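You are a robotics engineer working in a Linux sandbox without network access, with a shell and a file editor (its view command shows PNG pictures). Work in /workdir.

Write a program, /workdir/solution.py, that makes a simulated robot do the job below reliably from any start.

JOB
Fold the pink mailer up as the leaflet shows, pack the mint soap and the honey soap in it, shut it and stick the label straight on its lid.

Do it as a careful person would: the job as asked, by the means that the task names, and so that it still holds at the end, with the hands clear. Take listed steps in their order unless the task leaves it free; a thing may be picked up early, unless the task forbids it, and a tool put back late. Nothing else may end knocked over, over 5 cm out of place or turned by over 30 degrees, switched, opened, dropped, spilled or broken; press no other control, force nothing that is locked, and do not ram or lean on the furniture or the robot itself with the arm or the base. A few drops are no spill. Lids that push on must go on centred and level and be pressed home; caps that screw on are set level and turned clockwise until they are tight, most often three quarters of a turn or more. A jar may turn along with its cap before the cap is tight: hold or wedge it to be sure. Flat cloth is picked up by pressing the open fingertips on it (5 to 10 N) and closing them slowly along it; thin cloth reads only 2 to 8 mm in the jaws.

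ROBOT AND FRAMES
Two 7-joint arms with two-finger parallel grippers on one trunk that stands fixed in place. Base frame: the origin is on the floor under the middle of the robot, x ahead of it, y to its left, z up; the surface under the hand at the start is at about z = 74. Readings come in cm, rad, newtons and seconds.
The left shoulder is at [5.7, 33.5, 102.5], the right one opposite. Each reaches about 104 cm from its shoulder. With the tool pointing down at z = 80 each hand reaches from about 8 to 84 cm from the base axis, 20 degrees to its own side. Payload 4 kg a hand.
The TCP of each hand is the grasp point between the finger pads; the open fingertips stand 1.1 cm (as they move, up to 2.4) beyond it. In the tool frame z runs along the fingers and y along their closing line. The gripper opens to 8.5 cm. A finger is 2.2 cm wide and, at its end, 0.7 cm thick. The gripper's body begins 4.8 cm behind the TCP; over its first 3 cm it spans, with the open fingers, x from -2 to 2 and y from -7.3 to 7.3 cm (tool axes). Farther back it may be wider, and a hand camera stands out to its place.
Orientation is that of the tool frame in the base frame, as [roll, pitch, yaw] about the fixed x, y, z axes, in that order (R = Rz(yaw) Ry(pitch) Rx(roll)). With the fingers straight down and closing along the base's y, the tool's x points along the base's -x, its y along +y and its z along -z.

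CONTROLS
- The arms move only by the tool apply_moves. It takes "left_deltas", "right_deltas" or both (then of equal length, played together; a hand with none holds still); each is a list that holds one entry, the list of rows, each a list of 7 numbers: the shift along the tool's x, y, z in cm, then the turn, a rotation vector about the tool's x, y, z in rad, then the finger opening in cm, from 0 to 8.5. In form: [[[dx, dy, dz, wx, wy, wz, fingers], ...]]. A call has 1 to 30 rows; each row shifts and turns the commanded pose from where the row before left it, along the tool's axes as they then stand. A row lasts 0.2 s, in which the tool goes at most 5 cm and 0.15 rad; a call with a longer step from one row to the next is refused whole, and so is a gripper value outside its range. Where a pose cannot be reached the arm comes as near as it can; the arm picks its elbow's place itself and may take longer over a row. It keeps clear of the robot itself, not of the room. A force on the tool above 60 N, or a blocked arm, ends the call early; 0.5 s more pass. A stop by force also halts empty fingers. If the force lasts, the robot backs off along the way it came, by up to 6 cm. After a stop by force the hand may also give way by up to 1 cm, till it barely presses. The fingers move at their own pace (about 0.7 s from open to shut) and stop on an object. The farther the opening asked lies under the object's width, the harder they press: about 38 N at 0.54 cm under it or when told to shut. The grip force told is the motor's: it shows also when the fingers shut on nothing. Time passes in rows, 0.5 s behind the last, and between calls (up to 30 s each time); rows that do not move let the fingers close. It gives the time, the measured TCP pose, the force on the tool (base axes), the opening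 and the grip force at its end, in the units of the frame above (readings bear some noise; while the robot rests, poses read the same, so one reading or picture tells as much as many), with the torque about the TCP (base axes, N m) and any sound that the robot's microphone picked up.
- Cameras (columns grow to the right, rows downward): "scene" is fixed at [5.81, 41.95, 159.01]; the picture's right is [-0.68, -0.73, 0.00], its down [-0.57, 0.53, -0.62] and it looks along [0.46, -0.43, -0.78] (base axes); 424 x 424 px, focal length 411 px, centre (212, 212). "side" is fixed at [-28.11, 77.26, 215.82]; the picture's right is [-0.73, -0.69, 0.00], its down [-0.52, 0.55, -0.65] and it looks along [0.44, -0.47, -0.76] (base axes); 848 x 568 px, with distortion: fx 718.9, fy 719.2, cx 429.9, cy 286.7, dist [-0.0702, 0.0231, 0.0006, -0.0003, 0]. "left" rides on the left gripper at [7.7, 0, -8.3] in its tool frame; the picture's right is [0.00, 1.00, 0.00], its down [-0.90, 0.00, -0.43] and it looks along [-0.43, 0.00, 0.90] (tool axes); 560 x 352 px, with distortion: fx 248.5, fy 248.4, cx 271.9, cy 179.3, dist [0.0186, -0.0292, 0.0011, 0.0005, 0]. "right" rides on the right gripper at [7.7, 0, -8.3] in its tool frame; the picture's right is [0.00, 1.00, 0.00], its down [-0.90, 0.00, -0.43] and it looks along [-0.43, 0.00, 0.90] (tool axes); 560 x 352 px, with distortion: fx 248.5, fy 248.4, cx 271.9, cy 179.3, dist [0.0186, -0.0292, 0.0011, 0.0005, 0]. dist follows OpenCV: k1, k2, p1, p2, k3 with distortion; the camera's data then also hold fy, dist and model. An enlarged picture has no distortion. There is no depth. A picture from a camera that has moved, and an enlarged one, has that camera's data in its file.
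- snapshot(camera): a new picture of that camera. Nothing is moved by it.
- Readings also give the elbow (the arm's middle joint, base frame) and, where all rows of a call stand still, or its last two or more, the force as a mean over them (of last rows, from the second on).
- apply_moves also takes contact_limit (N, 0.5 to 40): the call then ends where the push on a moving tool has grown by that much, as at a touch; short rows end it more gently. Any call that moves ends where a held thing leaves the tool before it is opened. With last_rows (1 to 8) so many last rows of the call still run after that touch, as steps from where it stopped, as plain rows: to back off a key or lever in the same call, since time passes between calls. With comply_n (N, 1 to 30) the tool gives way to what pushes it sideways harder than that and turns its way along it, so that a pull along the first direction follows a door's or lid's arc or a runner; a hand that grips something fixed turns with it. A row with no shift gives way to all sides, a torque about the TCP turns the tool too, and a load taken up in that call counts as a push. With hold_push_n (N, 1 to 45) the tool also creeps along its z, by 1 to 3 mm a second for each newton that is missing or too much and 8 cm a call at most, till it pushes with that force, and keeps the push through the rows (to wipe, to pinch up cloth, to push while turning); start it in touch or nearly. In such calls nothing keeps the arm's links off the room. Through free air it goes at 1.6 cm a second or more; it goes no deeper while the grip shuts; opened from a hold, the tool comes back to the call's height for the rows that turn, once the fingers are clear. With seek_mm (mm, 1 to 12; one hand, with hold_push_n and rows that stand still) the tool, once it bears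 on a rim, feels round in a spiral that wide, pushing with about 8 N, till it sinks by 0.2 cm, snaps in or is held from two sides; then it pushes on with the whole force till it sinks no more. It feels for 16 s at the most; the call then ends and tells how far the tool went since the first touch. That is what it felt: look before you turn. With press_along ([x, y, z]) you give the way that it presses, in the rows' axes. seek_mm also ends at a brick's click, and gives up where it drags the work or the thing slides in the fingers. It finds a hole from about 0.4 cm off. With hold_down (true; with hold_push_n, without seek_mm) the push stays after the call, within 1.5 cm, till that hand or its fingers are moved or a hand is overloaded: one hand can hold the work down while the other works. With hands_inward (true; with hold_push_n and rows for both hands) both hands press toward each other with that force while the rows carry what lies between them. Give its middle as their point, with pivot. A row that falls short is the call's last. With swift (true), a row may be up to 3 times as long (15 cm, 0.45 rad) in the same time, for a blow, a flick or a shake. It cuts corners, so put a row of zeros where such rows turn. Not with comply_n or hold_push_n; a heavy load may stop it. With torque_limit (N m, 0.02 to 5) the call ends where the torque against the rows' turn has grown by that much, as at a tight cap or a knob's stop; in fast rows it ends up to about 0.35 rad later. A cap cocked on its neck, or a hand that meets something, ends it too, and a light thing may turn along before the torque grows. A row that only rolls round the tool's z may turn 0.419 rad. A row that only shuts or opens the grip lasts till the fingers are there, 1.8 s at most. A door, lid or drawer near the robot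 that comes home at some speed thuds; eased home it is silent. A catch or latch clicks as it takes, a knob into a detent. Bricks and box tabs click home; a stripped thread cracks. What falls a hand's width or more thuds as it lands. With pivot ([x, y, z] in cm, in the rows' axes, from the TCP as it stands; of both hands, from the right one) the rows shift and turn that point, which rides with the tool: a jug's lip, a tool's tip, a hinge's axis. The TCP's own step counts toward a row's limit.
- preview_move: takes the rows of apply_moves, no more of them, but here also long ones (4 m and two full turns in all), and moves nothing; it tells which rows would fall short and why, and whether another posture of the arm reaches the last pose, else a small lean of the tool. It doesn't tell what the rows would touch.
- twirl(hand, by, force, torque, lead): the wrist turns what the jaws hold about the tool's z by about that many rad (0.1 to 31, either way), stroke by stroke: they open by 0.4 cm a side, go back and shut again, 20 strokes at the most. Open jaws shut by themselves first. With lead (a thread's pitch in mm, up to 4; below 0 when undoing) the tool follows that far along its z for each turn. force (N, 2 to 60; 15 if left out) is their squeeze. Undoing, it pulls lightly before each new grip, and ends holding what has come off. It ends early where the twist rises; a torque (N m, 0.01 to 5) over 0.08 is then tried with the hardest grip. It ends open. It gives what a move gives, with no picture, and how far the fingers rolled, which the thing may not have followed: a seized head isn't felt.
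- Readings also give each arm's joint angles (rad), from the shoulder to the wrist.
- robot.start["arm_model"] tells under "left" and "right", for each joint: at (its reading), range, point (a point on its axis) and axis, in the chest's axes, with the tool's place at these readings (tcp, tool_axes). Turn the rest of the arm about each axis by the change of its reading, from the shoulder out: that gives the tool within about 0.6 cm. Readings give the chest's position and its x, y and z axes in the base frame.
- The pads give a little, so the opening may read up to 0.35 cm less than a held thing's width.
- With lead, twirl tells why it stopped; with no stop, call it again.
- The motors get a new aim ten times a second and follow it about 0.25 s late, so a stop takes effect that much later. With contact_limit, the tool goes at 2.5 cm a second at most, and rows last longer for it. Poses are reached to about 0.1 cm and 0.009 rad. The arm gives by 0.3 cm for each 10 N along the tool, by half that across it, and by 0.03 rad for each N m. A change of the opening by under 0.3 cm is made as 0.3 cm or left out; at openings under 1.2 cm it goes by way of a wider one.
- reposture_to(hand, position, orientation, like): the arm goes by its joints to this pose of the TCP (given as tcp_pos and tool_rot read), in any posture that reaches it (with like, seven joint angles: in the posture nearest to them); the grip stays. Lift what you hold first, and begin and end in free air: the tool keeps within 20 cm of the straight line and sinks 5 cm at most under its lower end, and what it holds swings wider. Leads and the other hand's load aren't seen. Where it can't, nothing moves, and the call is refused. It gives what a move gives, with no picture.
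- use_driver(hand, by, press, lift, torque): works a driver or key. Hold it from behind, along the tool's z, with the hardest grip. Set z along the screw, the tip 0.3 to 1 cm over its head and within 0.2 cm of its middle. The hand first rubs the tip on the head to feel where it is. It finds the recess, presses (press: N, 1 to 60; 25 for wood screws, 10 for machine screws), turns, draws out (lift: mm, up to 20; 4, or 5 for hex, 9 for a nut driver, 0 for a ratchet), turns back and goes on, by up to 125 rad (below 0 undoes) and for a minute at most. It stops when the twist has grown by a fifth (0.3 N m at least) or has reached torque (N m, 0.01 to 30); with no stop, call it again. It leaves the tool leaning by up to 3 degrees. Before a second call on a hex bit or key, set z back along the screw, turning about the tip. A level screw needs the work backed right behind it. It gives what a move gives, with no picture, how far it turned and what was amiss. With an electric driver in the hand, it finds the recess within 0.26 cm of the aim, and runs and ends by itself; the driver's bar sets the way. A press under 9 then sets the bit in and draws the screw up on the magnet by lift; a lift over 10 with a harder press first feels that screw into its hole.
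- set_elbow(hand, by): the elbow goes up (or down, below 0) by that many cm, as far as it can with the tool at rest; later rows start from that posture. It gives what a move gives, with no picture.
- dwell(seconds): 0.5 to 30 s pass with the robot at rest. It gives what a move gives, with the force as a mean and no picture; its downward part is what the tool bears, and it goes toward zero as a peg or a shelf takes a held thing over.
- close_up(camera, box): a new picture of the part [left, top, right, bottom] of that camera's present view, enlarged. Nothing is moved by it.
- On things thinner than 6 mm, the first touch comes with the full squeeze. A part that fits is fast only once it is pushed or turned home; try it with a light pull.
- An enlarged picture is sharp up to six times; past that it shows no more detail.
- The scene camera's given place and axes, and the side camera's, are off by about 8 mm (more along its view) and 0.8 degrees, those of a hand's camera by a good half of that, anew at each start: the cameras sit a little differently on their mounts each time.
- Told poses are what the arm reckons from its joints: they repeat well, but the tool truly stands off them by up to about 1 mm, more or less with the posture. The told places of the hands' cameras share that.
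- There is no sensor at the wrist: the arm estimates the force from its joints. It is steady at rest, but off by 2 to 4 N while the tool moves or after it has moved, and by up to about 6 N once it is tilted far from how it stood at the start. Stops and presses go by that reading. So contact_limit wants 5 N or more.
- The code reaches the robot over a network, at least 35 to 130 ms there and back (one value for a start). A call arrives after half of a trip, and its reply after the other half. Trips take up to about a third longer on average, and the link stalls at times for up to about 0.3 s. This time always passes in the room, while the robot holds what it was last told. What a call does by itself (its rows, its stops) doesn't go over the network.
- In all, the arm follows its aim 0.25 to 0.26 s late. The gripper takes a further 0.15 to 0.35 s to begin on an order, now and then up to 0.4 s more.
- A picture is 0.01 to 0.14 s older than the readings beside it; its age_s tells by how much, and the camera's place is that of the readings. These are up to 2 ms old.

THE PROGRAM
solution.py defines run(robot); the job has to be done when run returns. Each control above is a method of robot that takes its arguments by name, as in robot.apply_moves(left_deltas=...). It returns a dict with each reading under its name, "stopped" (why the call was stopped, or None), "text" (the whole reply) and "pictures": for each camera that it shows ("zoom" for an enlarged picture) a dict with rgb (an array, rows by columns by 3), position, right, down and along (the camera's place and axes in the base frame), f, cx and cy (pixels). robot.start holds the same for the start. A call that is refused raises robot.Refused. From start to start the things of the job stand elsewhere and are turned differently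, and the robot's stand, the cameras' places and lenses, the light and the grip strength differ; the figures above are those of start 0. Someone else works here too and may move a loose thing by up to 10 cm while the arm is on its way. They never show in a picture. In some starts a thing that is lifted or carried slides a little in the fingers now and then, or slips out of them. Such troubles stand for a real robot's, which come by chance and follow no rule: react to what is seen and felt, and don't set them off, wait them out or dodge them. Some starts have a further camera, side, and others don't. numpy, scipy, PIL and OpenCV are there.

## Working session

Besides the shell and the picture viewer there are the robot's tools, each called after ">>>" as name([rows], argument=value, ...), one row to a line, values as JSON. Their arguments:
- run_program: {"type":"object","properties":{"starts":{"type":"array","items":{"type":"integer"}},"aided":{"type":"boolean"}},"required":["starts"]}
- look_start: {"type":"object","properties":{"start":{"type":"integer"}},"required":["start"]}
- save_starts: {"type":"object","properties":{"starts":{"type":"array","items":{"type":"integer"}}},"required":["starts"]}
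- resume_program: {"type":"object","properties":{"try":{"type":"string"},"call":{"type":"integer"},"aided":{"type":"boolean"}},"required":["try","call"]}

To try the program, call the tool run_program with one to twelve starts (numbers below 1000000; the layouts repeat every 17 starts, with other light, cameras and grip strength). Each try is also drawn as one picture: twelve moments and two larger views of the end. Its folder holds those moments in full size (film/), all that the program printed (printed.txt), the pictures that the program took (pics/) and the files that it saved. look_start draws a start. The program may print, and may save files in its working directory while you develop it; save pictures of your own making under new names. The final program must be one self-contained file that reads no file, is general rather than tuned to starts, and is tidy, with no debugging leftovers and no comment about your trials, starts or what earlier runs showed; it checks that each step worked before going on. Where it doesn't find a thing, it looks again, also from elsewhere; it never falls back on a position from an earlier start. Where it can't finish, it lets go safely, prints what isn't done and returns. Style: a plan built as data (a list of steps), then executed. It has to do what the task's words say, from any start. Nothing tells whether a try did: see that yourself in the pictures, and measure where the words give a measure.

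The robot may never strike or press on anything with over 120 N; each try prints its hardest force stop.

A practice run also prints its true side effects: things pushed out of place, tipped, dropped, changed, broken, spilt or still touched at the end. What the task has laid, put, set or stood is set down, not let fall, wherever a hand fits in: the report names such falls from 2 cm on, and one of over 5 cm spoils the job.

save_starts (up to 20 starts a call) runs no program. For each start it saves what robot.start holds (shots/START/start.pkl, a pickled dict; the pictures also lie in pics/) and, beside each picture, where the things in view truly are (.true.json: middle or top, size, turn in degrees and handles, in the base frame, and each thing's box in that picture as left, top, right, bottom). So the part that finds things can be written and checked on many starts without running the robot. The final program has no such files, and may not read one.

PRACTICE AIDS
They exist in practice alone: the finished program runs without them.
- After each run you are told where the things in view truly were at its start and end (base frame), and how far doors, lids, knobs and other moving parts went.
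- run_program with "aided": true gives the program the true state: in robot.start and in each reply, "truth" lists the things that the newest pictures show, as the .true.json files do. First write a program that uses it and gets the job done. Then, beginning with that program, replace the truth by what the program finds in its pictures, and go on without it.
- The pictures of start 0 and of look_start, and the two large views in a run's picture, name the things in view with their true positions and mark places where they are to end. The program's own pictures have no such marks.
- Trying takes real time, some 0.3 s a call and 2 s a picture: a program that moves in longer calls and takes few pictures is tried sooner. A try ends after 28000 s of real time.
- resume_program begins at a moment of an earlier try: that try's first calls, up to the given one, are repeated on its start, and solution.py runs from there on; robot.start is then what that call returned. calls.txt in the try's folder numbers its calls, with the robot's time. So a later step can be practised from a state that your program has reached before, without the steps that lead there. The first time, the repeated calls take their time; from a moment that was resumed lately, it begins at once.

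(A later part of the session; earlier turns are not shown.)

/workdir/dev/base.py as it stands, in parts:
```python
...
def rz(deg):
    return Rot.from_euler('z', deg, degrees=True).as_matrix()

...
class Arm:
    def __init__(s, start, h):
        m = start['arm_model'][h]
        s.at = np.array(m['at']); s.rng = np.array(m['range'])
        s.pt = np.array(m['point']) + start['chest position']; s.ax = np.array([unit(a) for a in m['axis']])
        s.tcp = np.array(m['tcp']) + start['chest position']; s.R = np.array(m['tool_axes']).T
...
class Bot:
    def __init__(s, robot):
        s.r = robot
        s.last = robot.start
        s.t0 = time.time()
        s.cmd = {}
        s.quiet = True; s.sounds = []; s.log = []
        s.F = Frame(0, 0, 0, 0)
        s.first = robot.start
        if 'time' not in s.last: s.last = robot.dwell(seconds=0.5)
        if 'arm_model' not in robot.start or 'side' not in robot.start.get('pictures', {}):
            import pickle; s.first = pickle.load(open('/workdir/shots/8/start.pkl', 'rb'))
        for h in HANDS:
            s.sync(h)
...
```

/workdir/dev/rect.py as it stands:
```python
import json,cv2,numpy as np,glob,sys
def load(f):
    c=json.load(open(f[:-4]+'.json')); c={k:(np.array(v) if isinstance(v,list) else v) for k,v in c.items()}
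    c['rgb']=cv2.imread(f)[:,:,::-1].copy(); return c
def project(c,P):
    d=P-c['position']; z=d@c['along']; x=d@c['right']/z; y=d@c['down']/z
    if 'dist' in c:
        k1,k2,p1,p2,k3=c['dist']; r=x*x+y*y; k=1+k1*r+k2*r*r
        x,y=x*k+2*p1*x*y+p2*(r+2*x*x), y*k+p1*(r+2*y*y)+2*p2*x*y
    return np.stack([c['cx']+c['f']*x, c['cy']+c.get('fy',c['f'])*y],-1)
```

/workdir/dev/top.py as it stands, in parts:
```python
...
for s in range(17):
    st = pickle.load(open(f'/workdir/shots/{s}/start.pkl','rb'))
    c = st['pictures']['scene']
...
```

View /workdir/pics/m.png

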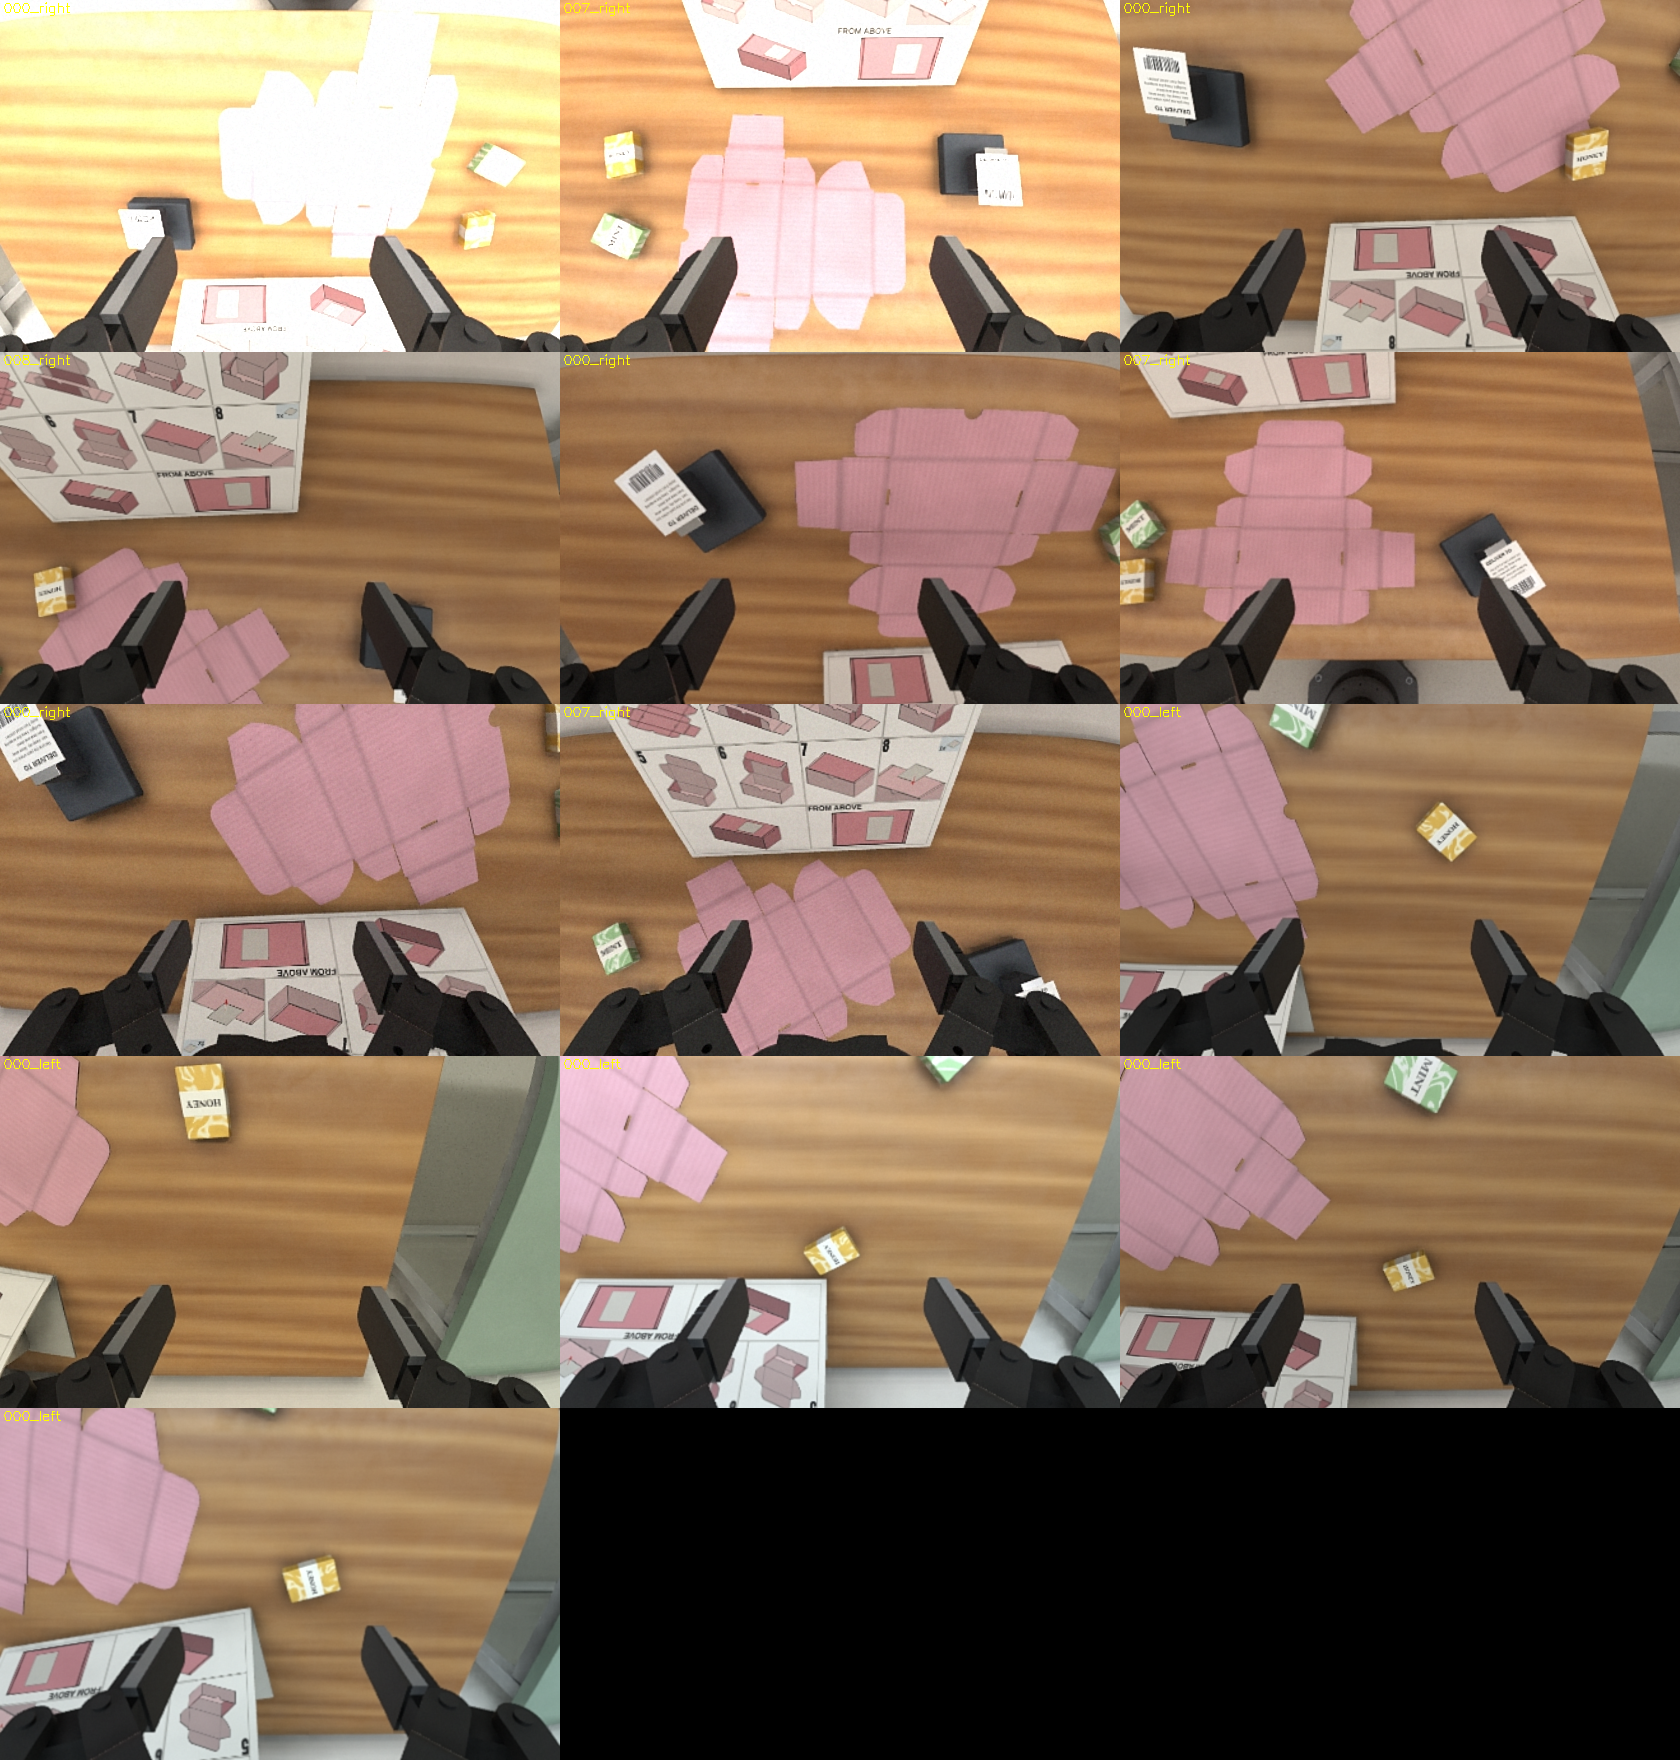

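>>> save_starts(starts=[17,18,19,20,21,22,23,24,25,26,27,28,29,30,31,32,33,46,63,80])

```text
shots/17: start.pkl, pics/000_scene.true.json, pics/000_right.true.json, pics/000_left.true.json, pics/000_side.true.json
shots/18: start.pkl, pics/000_scene.true.json, pics/000_right.true.json, pics/000_left.true.json, pics/000_side.true.json
shots/19: start.pkl, pics/000_scene.true.json, pics/000_right.true.json, pics/000_left.true.json, pics/000_side.true.json
shots/20: start.pkl, pics/000_scene.true.json, pics/000_right.true.json, pics/000_left.true.json, pics/000_side.true.json
shots/21: start.pkl, pics/000_scene.true.json, pics/000_right.true.json, pics/000_left.true.json, pics/000_side.true.json
shots/22: start.pkl, pics/000_scene.true.json, pics/000_right.true.json, pics/000_left.true.json, pics/000_side.true.json
shots/23: start.pkl, pics/000_scene.true.json, pics/000_right.true.json, pics/000_left.true.json, pics/000_side.true.json
shots/24: start.pkl, pics/000_scene.true.json, pics/000_right.true.json, pics/000_left.true.json, pics/000_side.true.json
shots/25: start.pkl, pics/000_scene.true.json, pics/000_right.true.json, pics/000_left.true.json, pics/000_side.true.json
shots/26: start.pkl, pics/000_scene.true.json, pics/000_right.true.json, pics/000_left.true.json, pics/000_side.true.json
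shots/27: start.pkl, pics/000_scene.true.json, pics/000_right.true.json, pics/000_left.true.json, pics/000_side.true.json
shots/28: start.pkl, pics/000_scene.true.json, pics/000_right.true.json, pics/000_left.true.json, pics/000_side.true.json
shots/29: start.pkl, pics/000_scene.true.json, pics/000_right.true.json, pics/000_left.true.json, pics/000_side.true.json
shots/30: start.pkl, pics/000_scene.true.json, pics/000_right.true.json, pics/000_left.true.json, pics/000_side.true.json
shots/31: start.pkl, pics/000_scene.true.json, pics/000_right.true.json, pics/000_left.true.json, pics/000_side.true.json
shots/32: start.pkl, pics/000_scene.true.json, pics/000_right.true.json, pics/000_left.true.json, pics/000_side.true.json
shots/33: start.pkl, pics/000_scene.true.json, pics/000_right.true.json, pics/000_left.true.json, pics/000_side.true.json
shots/46: start.pkl, pics/000_scene.true.json, pics/000_right.true.json, pics/000_left.true.json, pics/000_side.true.json
shots/63: start.pkl, pics/000_scene.true.json, pics/000_right.true.json, pics/000_left.true.json, pics/000_side.true.json
shots/80: start.pkl, pics/000_scene.true.json, pics/000_right.true.json, pics/000_left.true.json, pics/000_side.true.json
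```

>>> save_starts(starts=[1001,1002,1003,1004,1005,1006,1007,1008,1009,1010,1011,1012,1013,1014,1015,1016,1017,1018,1019,1020])

```text
shots/1001: start.pkl, pics/000_scene.true.json, pics/000_right.true.json, pics/000_left.true.json, pics/000_side.true.json
shots/1002: start.pkl, pics/000_scene.true.json, pics/000_right.true.json, pics/000_left.true.json, pics/000_side.true.json
shots/1003: start.pkl, pics/000_scene.true.json, pics/000_right.true.json, pics/000_left.true.json, pics/000_side.true.json
shots/1004: start.pkl, pics/000_scene.true.json, pics/000_right.true.json, pics/000_left.true.json, pics/000_side.true.json
shots/1005: start.pkl, pics/000_scene.true.json, pics/000_right.true.json, pics/000_left.true.json, pics/000_side.true.json
shots/1006: start.pkl, pics/000_scene.true.json, pics/000_right.true.json, pics/000_left.true.json, pics/000_side.true.json
shots/1007: start.pkl, pics/000_scene.true.json, pics/000_right.true.json, pics/000_left.true.json, pics/000_side.true.json
shots/1008: start.pkl, pics/000_scene.true.json, pics/000_right.true.json, pics/000_left.true.json, pics/000_side.true.json
shots/1009: start.pkl, pics/000_scene.true.json, pics/000_right.true.json, pics/000_left.true.json, pics/000_side.true.json
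shots/1010: start.pkl, pics/000_scene.true.json, pics/000_right.true.json, pics/000_left.true.json, pics/000_side.true.json
shots/1011: start.pkl, pics/000_scene.true.json, pics/000_right.true.json, pics/000_left.true.json, pics/000_side.true.json
shots/1012: start.pkl, pics/000_scene.true.json, pics/000_right.true.json, pics/000_left.true.json, pics/000_side.true.json
shots/1013: start.pkl, pics/000_scene.true.json, pics/000_right.true.json, pics/000_left.true.json, pics/000_side.true.json
shots/1014: start.pkl, pics/000_scene.true.json, pics/000_right.true.json, pics/000_left.true.json, pics/000_side.true.json
shots/1015: start.pkl, pics/000_scene.true.json, pics/000_right.true.json, pics/000_left.true.json, pics/000_side.true.json
shots/1016: start.pkl, pics/000_scene.true.json, pics/000_right.true.json, pics/000_left.true.json, pics/000_side.true.json
shots/1017: start.pkl, pics/000_scene.true.json, pics/000_right.true.json, pics/000_left.true.json, pics/000_side.true.json
shots/1018: start.pkl, pics/000_scene.true.json, pics/000_right.true.json, pics/000_left.true.json, pics/000_side.true.json
shots/1019: start.pkl, pics/000_scene.true.json, pics/000_right.true.json, pics/000_left.true.json, pics/000_side.true.json
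shots/1020: start.pkl, pics/000_scene.true.json, pics/000_right.true.json, pics/000_left.true.json, pics/000_side.true.json
```

```bash
cd /workdir && python - <<'E'
import pickle,cv2,numpy as np,os
ss=sorted(int(s) for s in os.listdir('shots'))
tiles=[]
for s in ss:
    st=pickle.load(open(f'shots/{s}/start.pkl','rb'))
    im=cv2.resize(st['pictures']['right']['rgb'][...,::-1],(210,132),interpolation=cv2.INTER_AREA)
    cv2.putText(im,f'{s} L{s%17}'+('' if 'side' in st['pictures'] else ' ns'),(2,128),0,.4,(0,255,255),1)
    tiles.append(im)
while len(tiles)%8: tiles.append(tiles[0]*0)
cv2.imwrite('pics/m.png',np.vstack([np.hstack(tiles[i:i+8]) for i in range(0,len(tiles),8)]))
import json
for s in (12,29,46,63,80,1015):
    st=pickle.load(open(f'shots/{s}/start.pkl','rb'))
    print(s, st['left_tcp_pos'], st['right_tcp_pos'], st['chest position'], {k:(v['rgb'].shape, v['f'], np.round(v['position'],1).tolist()) for k,v in st['pictures'].items()})
for s in range(17):
    st=pickle.load(open(f'shots/{s}/start.pkl','rb'))
    print(s, st['left_tcp_pos'], st['right_tcp_pos'], {k:(v['rgb'].shape[:2], v['f']) for k,v in st['pictures'].items()})
E
```

```text
12 [48.04, 25.34, 105.74] [43.24, -15.63, 105.11] [0.01, -0.0, 102.47] {'scene': ((424, 424, 3), 402.7, [20.9, -63.4, 142.0]), 'right': ((352, 560, 3), 248.5, [35.5, -15.6, 113.4]), 'left': ((352, 560, 3), 248.5, [40.3, 25.3, 114.1]), 'side': ((568, 848, 3), 718.9, [-6.8, -115.8, 188.0])}
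29 [43.09, 16.02, 107.81] [49.27, -23.03, 101.45] [-0.02, -0.0, 102.48] {'scene': ((424, 424, 3), 373.0, [77.4, 42.0, 152.5]), 'right': ((352, 560, 3), 248.5, [41.5, -23.1, 109.8]), 'left': ((352, 560, 3), 248.5, [35.4, 16.0, 116.2]), 'side': ((568, 848, 3), 486.4, [36.8, 0.4, 172.1])}
46 [48.02, 25.47, 99.26] [44.32, -12.51, 104.66] [-0.02, 0.01, 102.48] {'scene': ((424, 424, 3), 582.5, [6.6, -92.5, 156.9]), 'right': ((352, 560, 3), 248.5, [36.6, -12.6, 113.0]), 'left': ((352, 560, 3), 248.5, [40.4, 25.5, 107.6]), 'side': ((568, 848, 3), 718.9, [75.0, -81.3, 178.1])}
63 [47.46, 26.41, 104.93] [49.1, -23.11, 103.33] [0.01, 0.0, 102.5] {'scene': ((424, 424, 3), 411.6, [83.3, -60.9, 142.5]), 'right': ((352, 560, 3), 248.5, [41.4, -23.1, 111.7]), 'left': ((352, 560, 3), 248.5, [39.8, 26.5, 113.3]), 'side': ((568, 848, 3), 718.9, [28.0, -94.0, 164.3])}
80 [49.01, 23.42, 103.39] [51.87, -16.24, 103.17] [-0.01, -0.02, 102.49] {'scene': ((424, 424, 3), 545.9, [19.6, -61.8, 143.0]), 'right': ((352, 560, 3), 248.5, [44.1, -16.3, 111.5]), 'left': ((352, 560, 3), 248.5, [41.4, 23.4, 111.8]), 'side': ((568, 848, 3), 526.0, [83.6, -48.2, 154.1])}
1015 [42.65, 17.05, 108.49] [52.18, -14.95, 100.16] [0.02, -0.0, 102.49] {'scene': ((424, 424, 3), 415.7, [83.5, -56.7, 147.5]), 'right': ((352, 560, 3), 248.5, [44.5, -15.0, 108.5]), 'left': ((352, 560, 3), 248.5, [34.9, 17.1, 116.8]), 'side': ((568, 848, 3), 718.9, [-14.3, -100.7, 198.6])}
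0 [52.11, 27.91, 99.97] [50.01, -21.23, 97.82] {'scene': ((424, 424), 411.1), 'right': ((352, 560), 248.5), 'left': ((352, 560), 248.5), 'side': ((568, 848), 718.9)}
1 [51.95, 35.18, 98.44] [53.33, -10.63, 100.91] {'scene': ((424, 424), 436.7), 'right': ((352, 560), 248.5), 'left': ((352, 560), 248.5), 'side': ((568, 848), 602.9)}
2 [55.28, 41.01, 102.13] [45.61, -5.9, 101.97] {'scene': ((424, 424), 428.0), 'right': ((352, 560), 248.5), 'left': ((352, 560), 248.5), 'side': ((568, 848), 718.9)}
3 [50.41, 51.13, 98.35] [37.62, 0.14, 101.87] {'scene': ((424, 424), 395.4), 'right': ((352, 560), 248.5), 'left': ((352, 560), 248.5), 'side': ((568, 848), 718.9)}
4 [42.99, 49.93, 107.23] [37.47, -1.87, 103.72] {'scene': ((424, 424), 423.4), 'right': ((352, 560), 248.5), 'left': ((352, 560), 248.5), 'side': ((568, 848), 480.2)}
5 [48.43, 24.77, 100.86] [53.13, -11.41, 97.71] {'scene': ((424, 424), 444.1), 'right': ((352, 560), 248.5), 'left': ((352, 560), 248.5), 'side': ((568, 848), 633.1)}
6 [47.37, 26.62, 107.78] [52.58, -13.69, 101.92] {'scene': ((424, 424), 503.9), 'right': ((352, 560), 248.5), 'left': ((352, 560), 248.5), 'side': ((568, 848), 629.1)}
7 [51.12, 18.63, 99.96] [44.13, -31.67, 106.31] {'scene': ((424, 424), 502.4), 'right': ((352, 560), 248.5), 'left': ((352, 560), 248.5), 'side': ((568, 848), 501.8)}
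8 [47.42, 26.53, 107.39] [53.75, -7.94, 98.04] {'scene': ((424, 424), 495.2), 'right': ((352, 560), 248.5), 'left': ((352, 560), 248.5), 'side': ((568, 848), 718.9)}
9 [51.28, 17.89, 97.87] [51.63, -17.09, 98.4] {'scene': ((424, 424), 462.7), 'right': ((352, 560), 248.5), 'left': ((352, 560), 248.5), 'side': ((568, 848), 718.9)}
10 [53.29, 10.66, 100.22] [56.54, -43.39, 98.34] {'scene': ((424, 424), 582.5), 'right': ((352, 560), 248.5), 'left': ((352, 560), 248.5), 'side': ((568, 848), 718.9)}
11 [46.81, 27.68, 106.41] [52.59, -13.5, 100.55] {'scene': ((424, 424), 478.7), 'right': ((352, 560), 248.5), 'left': ((352, 560), 248.5), 'side': ((568, 848), 708.8)}
12 [48.04, 25.34, 105.74] [43.24, -15.63, 105.11] {'scene': ((424, 424), 402.7), 'right': ((352, 560), 248.5), 'left': ((352, 560), 248.5), 'side': ((568, 848), 718.9)}
13 [53.21, 34.96, 98.32] [53.33, -10.39, 98.01] {'scene': ((424, 424), 374.4), 'right': ((352, 560), 248.5), 'left': ((352, 560), 248.5), 'side': ((568, 848), 661.0)}
14 [51.83, 16.2, 103.04] [48.94, -23.69, 100.92] {'scene': ((424, 424), 582.5), 'right': ((352, 560), 248.5), 'left': ((352, 560), 248.5), 'side': ((568, 848), 678.3)}
15 [46.62, 28.02, 101.94] [52.81, -12.79, 102.74] {'scene': ((424, 424), 401.1), 'right': ((352, 560), 248.5), 'left': ((352, 560), 248.5), 'side': ((568, 848), 675.7)}
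16 [51.82, 16.41, 98.79] [50.13, -20.93, 105.39] {'scene': ((424, 424), 560.0), 'right': ((352, 560), 248.5), 'left': ((352, 560), 248.5), 'side': ((568, 848), 556.5)}
```

View /workdir/pics/m.png

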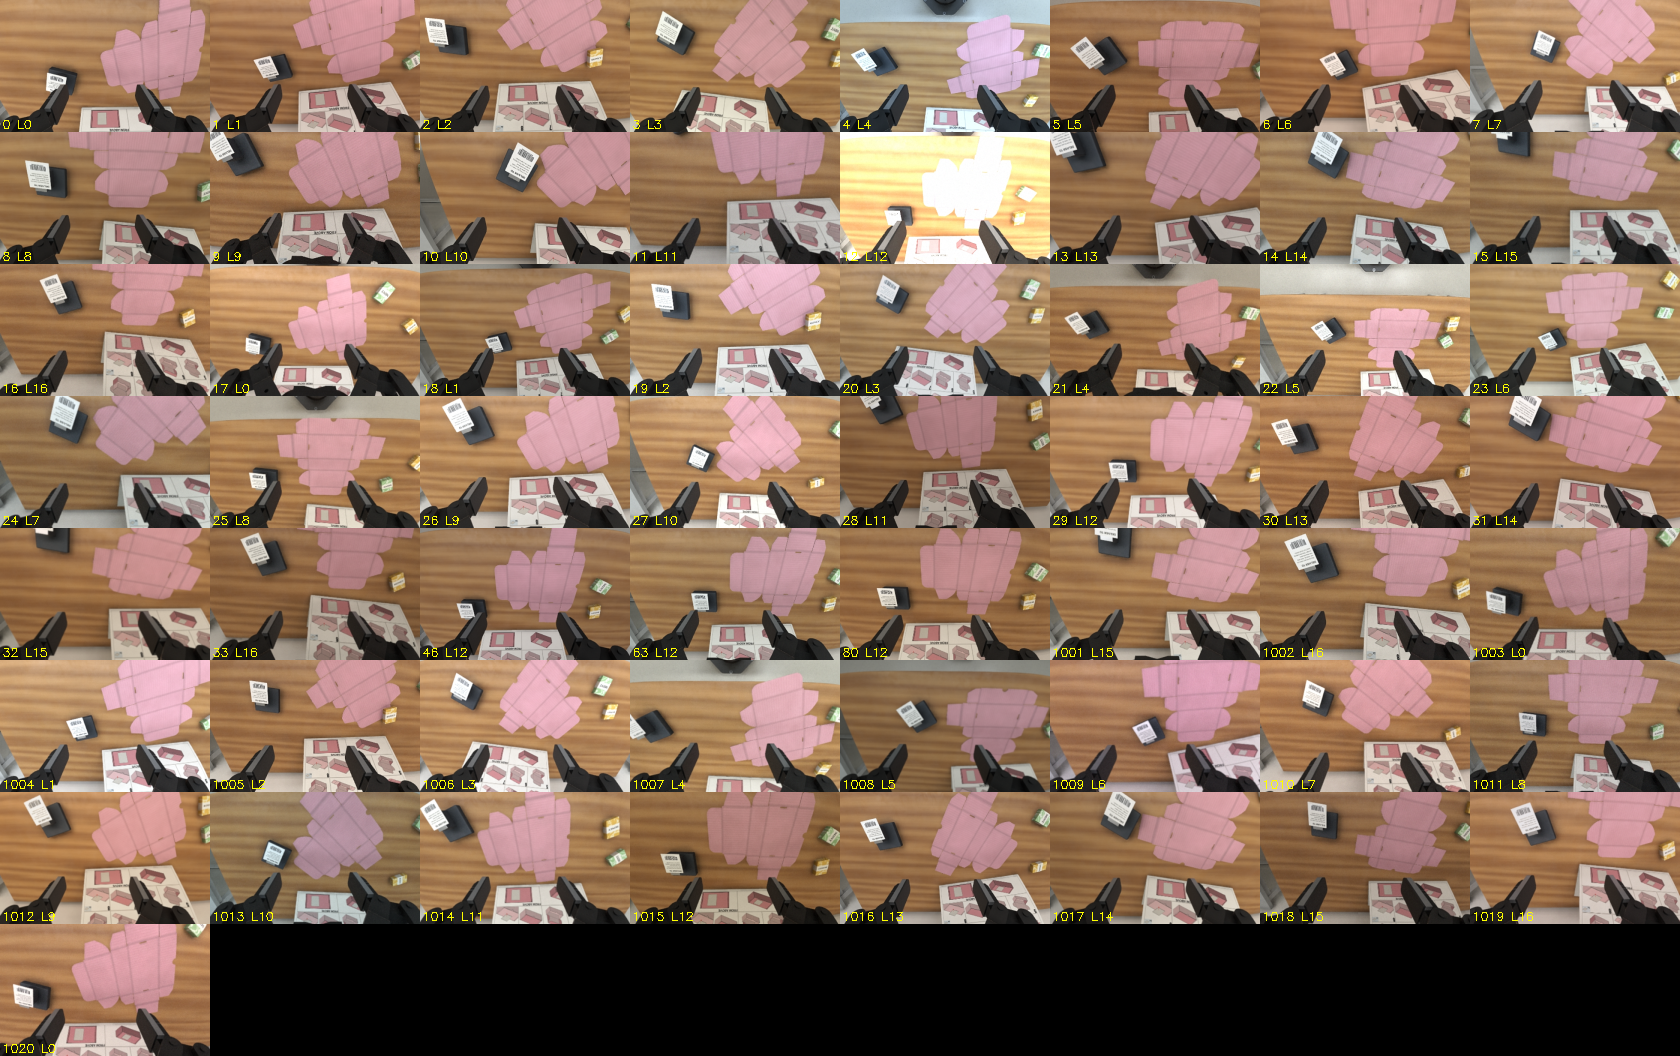

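```bash
cd /workdir && cat > dev/colstat.py <<'E'
import pickle,cv2,numpy as np,os,json,sys
sys.path.insert(0,'dev')
from rect import project
from base import rz
ss=sorted(int(s) for s in os.listdir('shots'))
rows=[]
for s in ss:
    st=pickle.load(open(f'shots/{s}/start.pkl','rb'))
    T={}
    for cam in st['pictures']:
        for t in json.load(open(f'shots/{s}/pics/000_{cam}.true.json'))['things']: T[t['name']]=t
    for cam in ('left','right'):
        c={k:(np.array(v) if isinstance(v,list) else v) for k,v in st['pictures'][cam].items()}
        im=cv2.GaussianBlur(c['rgb'].astype(np.float32),(0,0),1)
        def samp(name,pts):
            t=T[name]; P=np.array(t['centre'])+pts@rz(t['yaw']).T
            uv=project(c,P).round().astype(int); ok=(uv[:,0]>3)&(uv[:,0]<556)&(uv[:,1]>3)&(uv[:,1]<220)
            return np.median(im[uv[ok,1],uv[ok,0]],0) if ok.sum()>20 else None
        g=np.random.default_rng(0).uniform(-1,1,(400,3))
        pink=samp('pink mailer',g*[8,9,0])
        wood=np.median(im[:220].reshape(-1,3),0)
        L=np.log(im[:220].reshape(-1,3)+1); ch=np.c_[L[:,0]-L[:,1],L[:,2]-L[:,1]]
        m=(ch[:,0]-ch[:,1])>0.45
        wood=np.median(im[:220].reshape(-1,3)[m],0) if m.sum()>100 else wood
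        e=g*[.9,2,0]+[2.4,0,1]
        f=lambda v: None if v is None else np.round([np.log(v[0]/v[1]),np.log(v[2]/v[1])],2)
        r=[s,cam[0],wood.astype(int),f(wood)]
        for v in (pink,samp('mint soap',e),samp('honey soap',e),samp('label',g*[2.7,3.3,0])):
            r.append('-' if v is None else np.r_[(f(v)-f(wood)).round(2),np.round(np.log(v[1]/wood[1]),2)])
        print(*r)
E
python dev/colstat.py | awk 'NR%2==0 || NR<40' | head -80
```

```text
0 l [152 116  80] [ 0.27 -0.37] [0.   0.44 0.21] - [-0.14 -0.07  0.48] [0.01 0.44 0.12]
0 r [175 133  92] [ 0.27 -0.37] [0.02 0.42 0.14] - - [-0.27  0.35  0.55]
1 l [142 105  72] [ 0.3  -0.37] [0.   0.44 0.22] [-0.43  0.17  0.51] [-0.11 -0.14  0.45] [0.01 0.44 0.13]
1 r [158 112  74] [ 0.34 -0.41] [-0.01  0.45  0.29] - - [-0.29  0.38  0.59]
2 l [153 111  74] [ 0.32 -0.41] [-0.01  0.44  0.24] - [-0.13 -0.17  0.47] -
2 r [160 118  77] [ 0.31 -0.43] [-0.01  0.46  0.28] - [-0.13 -0.12  0.46] [-0.3   0.4   0.68]
3 l [163 122  78] [ 0.29 -0.44] [0.   0.43 0.21] - [-0.16  0.    0.51] -
3 r [162 123  80] [ 0.27 -0.43] [0.01 0.44 0.22] [-0.46  0.1   0.4 ] - [-0.28  0.38  0.61]
4 l [168 125  87] [ 0.29 -0.36] [0.02 0.41 0.16] [-0.38  0.19  0.55] - [0.02 0.41 0.13]
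4 r [164 138 102] [ 0.17 -0.3 ] [-0.01  0.46  0.31] [-0.43  0.16  0.55] - [-0.23  0.31  0.59]
5 l [161 113  73] [ 0.35 -0.43] [0.01 0.44 0.18] [-0.34  0.27  0.54] [-0.09 -0.2   0.2 ] -
5 r [153 111  75] [ 0.32 -0.39] [0.02 0.42 0.17] [-0.47  0.05  0.39] - [-0.29  0.35  0.57]
6 l [156 117  78] [ 0.29 -0.41] [0.01 0.45 0.22] [-0.41  0.17  0.54] [-0.14 -0.06  0.47] -
6 r [161 112  72] [ 0.36 -0.44] [0.   0.45 0.29] - - [-0.29  0.38  0.66]
7 l [183 147 104] [ 0.22 -0.34] [-0.01  0.44  0.26] [-0.41  0.17  0.53] [-0.12 -0.14  0.37] [ 0.01 -0.03 -0.09]
7 r [183 140  96] [ 0.27 -0.37] [0.   0.44 0.23] - [-0.15 -0.02  0.44] [-0.27  0.36  0.54]
8 l [159 116  73] [ 0.31 -0.47] [0.01 0.46 0.26] [-0.41  0.2   0.52] [-0.14 -0.06  0.46] -
8 r [146 109  70] [ 0.29 -0.44] [0.   0.47 0.26] [-0.35  0.3   0.62] - [-0.3   0.4   0.69]
9 l [153 112  76] [ 0.31 -0.39] [0.   0.45 0.27] [-0.43  0.18  0.57] [-0.14 -0.1   0.5 ] [ 0.03 -0.03 -0.1 ]
9 r [150 109  72] [ 0.32 -0.41] [-0.02  0.46  0.29] - - [-0.31  0.39  0.69]
10 l [146 112  76] [ 0.26 -0.38] [0.01 0.45 0.27] [-0.39  0.24  0.63] [-0.12 -0.14  0.37] [0.01 0.45 0.25]
10 r [155 115  76] [ 0.3  -0.41] [0.   0.45 0.25] [-0.01 -0.03  0.07] - [-0.29  0.39  0.65]
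11 l [171 129  91] [ 0.28 -0.35] [0.   0.43 0.24] [-0.41  0.17  0.56] [-0.16 -0.02  0.54] [0.   0.43 0.21]
11 r [148 112  78] [ 0.27 -0.37] [0.   0.45 0.26] - [-0.01  0.39  0.19] -
12 l [138 102  68] [ 0.3 -0.4] [0.01 0.43 0.22] [-0.4   0.19  0.54] [-0.17  0.    0.41] -
12 r [254 222 146] [ 0.13 -0.42] [-0.13  0.42  0.13] [-0.13  0.41  0.13] [-0.11 -0.01  0.11] [-0.13  0.41  0.12]
13 l [164 130  92] [ 0.23 -0.34] [0.   0.43 0.23] - [-0.11 -0.17  0.44] -
13 r [144 106  71] [ 0.3 -0.4] [-0.01  0.46  0.28] [-0.01  0.46  0.31] - [-0.29  0.39  0.73]
14 l [154 119  82] [ 0.25 -0.38] [0.01 0.44 0.25] [-0.42  0.19  0.57] - [0.01 0.44 0.28]
14 r [154 121  84] [ 0.24 -0.37] [0.   0.45 0.25] - - [-0.29  0.39  0.63]
15 l [153 125  88] [ 0.2  -0.35] [0.01 0.45 0.26] [-0.39  0.21  0.58] [-0.18  0.08  0.61] [-0.01  0.    0.08]
15 r [149 116  80] [ 0.25 -0.37] [-0.01  0.44  0.28] - [-0.02  0.05  0.02] -
16 l [162 122  82] [ 0.29 -0.39] [-0.01  0.44  0.26] [-0.44  0.16  0.59] [-0.12 -0.16  0.42] [-0.02  0.    0.04]
16 r [157 114  74] [ 0.33 -0.43] [-0.01  0.45  0.31] - [-0.11 -0.2   0.46] [-0.3   0.39  0.64]
17 l [189 138  94] [ 0.31 -0.38] [0.01 0.43 0.05] [-0.37  0.23  0.49] [-0.13 -0.17  0.39] [0.02 0.42 0.01]
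17 r [198 151 104] [ 0.27 -0.37] [0.02 0.42 0.15] [-0.38  0.13  0.45] [-0.18  0.02  0.41] [-0.26  0.36  0.46]
18 l [176 135  92] [ 0.27 -0.37] [0.01 0.44 0.26] [-0.42  0.15  0.45] [-0.11 -0.16  0.43] -
18 r [152 116  79] [ 0.27 -0.38] [0.01 0.43 0.24] [-0.39  0.19  0.54] [-0.12 -0.13  0.45] [-0.27  0.36  0.54]
19 l [204 159 112] [ 0.25 -0.35] [-0.06  0.44  0.28] [-0.34  0.25  0.46] [-0.18 -0.17  0.38] [-0.01  0.01  0.11]
19 r [180 142  99] [ 0.24 -0.36] [-0.01  0.45  0.28] - [-0.13 -0.15  0.39] [-0.25  0.36  0.55]
20 r [168 134  94] [ 0.22 -0.35] [0.01 0.44 0.25] [-0.35  0.22  0.52] [-0.13 -0.12  0.45] [-0.23  0.37  0.5 ]
21 r [161 117  75] [ 0.32 -0.44] [0.   0.45 0.24] [-0.35  0.28  0.66] - [-0.29  0.39  0.57]
22 r [197 152 103] [ 0.26 -0.39] [0.01 0.45 0.15] [-0.4   0.18  0.42] [-0.13 -0.08  0.35] [-0.27  0.39  0.45]
23 r [175 140  94] [ 0.23 -0.39] [0.   0.44 0.22] [ 0.   -0.04 -0.04] [-0.17  0.05  0.46] [-0.27  0.39  0.47]
24 r [144 110  74] [ 0.26 -0.4 ] [-0.01  0.47  0.31] [ 0.02 -0.01 -0.08] - [-0.31  0.4   0.68]
25 r [171 127  82] [ 0.3  -0.44] [0.   0.46 0.22] - [-0.1  -0.16  0.44] [-0.27  0.41  0.4 ]
26 r [179 136  91] [ 0.28 -0.39] [-0.01  0.45  0.22] - - [-0.29  0.39  0.59]
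27 r [188 144 100] [ 0.26 -0.36] [0.01 0.42 0.24] [-0.43  0.12  0.45] - [-0.26  0.36  0.55]
28 r [131  94  60] [ 0.33 -0.45] [-0.01  0.47  0.28] [-0.41  0.23  0.62] [-0.12 -0.15  0.49] [-0.31  0.41  0.7 ]
29 r [178 134  91] [ 0.28 -0.38] [0.01 0.44 0.22] [-0.39  0.05  0.1 ] [-0.14 -0.07  0.43] [-0.27  0.36  0.48]
30 r [167 119  77] [ 0.34 -0.42] [0.   0.44 0.23] [-0.45  0.1   0.29] [-0.28  0.33  0.4 ] [-0.31  0.39  0.68]
31 r [161 116  77] [ 0.33 -0.4 ] [0.   0.46 0.25] - - [-0.3   0.39  0.68]
32 r [152 108  67] [ 0.34 -0.47] [0.   0.46 0.29] - [-0.02  0.03  0.1 ] [-0.3   0.43  0.46]
33 r [136  96  62] [ 0.34 -0.44] [-0.02  0.46  0.29] - [-0.14 -0.13  0.46] [-0.31  0.38  0.72]
46 r [148 111  79] [ 0.28 -0.35] [0.01 0.43 0.21] [-0.43  0.14  0.5 ] [-0.11 -0.22  0.35] [-0.28  0.36  0.58]
63 r [157 122  83] [ 0.25 -0.38] [0.01 0.44 0.22] [-0.36  0.25  0.61] [-0.15  0.02  0.46] [-0.28  0.36  0.5 ]
80 r [148 107  68] [ 0.33 -0.45] [-0.01  0.46  0.25] [-0.44  0.18  0.56] [-0.1  -0.24  0.35] [-0.3   0.38  0.61]
1001 r [159 118  77] [ 0.29 -0.42] [0.01 0.46 0.27] - [0.   0.46 0.28] [-0.29  0.4   0.68]
1002 r [153 114  75] [ 0.29 -0.41] [0.   0.46 0.3 ] - [-0.11 -0.17  0.45] [-0.29  0.39  0.66]
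1003 r [153 115  77] [ 0.29 -0.4 ] [0.01 0.45 0.2 ] - - [-0.29  0.38  0.57]
1004 r [189 148 104] [ 0.24 -0.35] [0.01 0.44 0.23] - - [-0.26  0.36  0.49]
1005 r [158 115  75] [ 0.32 -0.42] [0.   0.45 0.28] - [-0.11 -0.15  0.46] [-0.3   0.39  0.6 ]
1006 r [188 144 100] [ 0.27 -0.36] [0.   0.44 0.22] [-0.39  0.18  0.52] [-0.17 -0.11  0.46] [-0.28  0.36  0.55]
1007 r [176 138  93] [ 0.25 -0.39] [0.01 0.43 0.19] [-0.4   0.18  0.53] - [-0.26  0.37  0.47]
1008 r [133 102  70] [ 0.27 -0.37] [0.   0.43 0.27] [-0.49  0.05  0.38] - [-0.29  0.35  0.64]
1009 r [168 122  89] [ 0.32 -0.32] [0.   0.45 0.26] - [0.   0.44 0.26] [-0.29  0.37  0.5 ]
1010 r [172 122  80] [ 0.34 -0.42] [-0.02  0.46  0.27] - [-0.13 -0.12  0.37] [-0.32  0.39  0.65]
1011 r [150 114  78] [ 0.27 -0.38] [0.   0.45 0.26] [-0.35  0.25  0.52] - [-0.27  0.39  0.52]
1012 r [172 121  74] [ 0.35 -0.49] [-0.01  0.47  0.26] - [-0.14 -0.18  0.41] [-0.32  0.44  0.62]
1013 r [143 116  82] [ 0.21 -0.35] [0.   0.44 0.21] [-0.46  0.11  0.4 ] - [-0.29  0.37  0.59]
1014 r [167 127  85] [ 0.28 -0.39] [0.   0.44 0.22] [-0.4   0.21  0.54] [-0.12 -0.13  0.44] [-0.28  0.38  0.65]
1015 r [137  98  59] [ 0.34 -0.5 ] [-0.01  0.46  0.24] [-0.44  0.2   0.53] [-0.14 -0.11  0.43] [-0.31  0.39  0.61]
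1016 r [154 114  77] [ 0.3  -0.39] [0.   0.44 0.24] [-0.38  0.23  0.57] [ 0.   -0.06  0.02] [-0.3   0.38  0.65]
1017 r [147 108  70] [ 0.3  -0.43] [0.   0.46 0.32] - - [-0.29  0.4   0.65]
1018 r [132  94  61] [ 0.33 -0.43] [0.   0.47 0.22] [-0.32  0.31  0.55] - [-0.31  0.4   0.67]
1019 r [166 120  80] [ 0.32 -0.41] [-0.01  0.46  0.27] - [-0.12 -0.21  0.37] [-0.3   0.41  0.57]
1020 r [175 127  87] [ 0.32 -0.38] [0.01 0.43 0.22] - - [-0.28  0.36  0.56]
```

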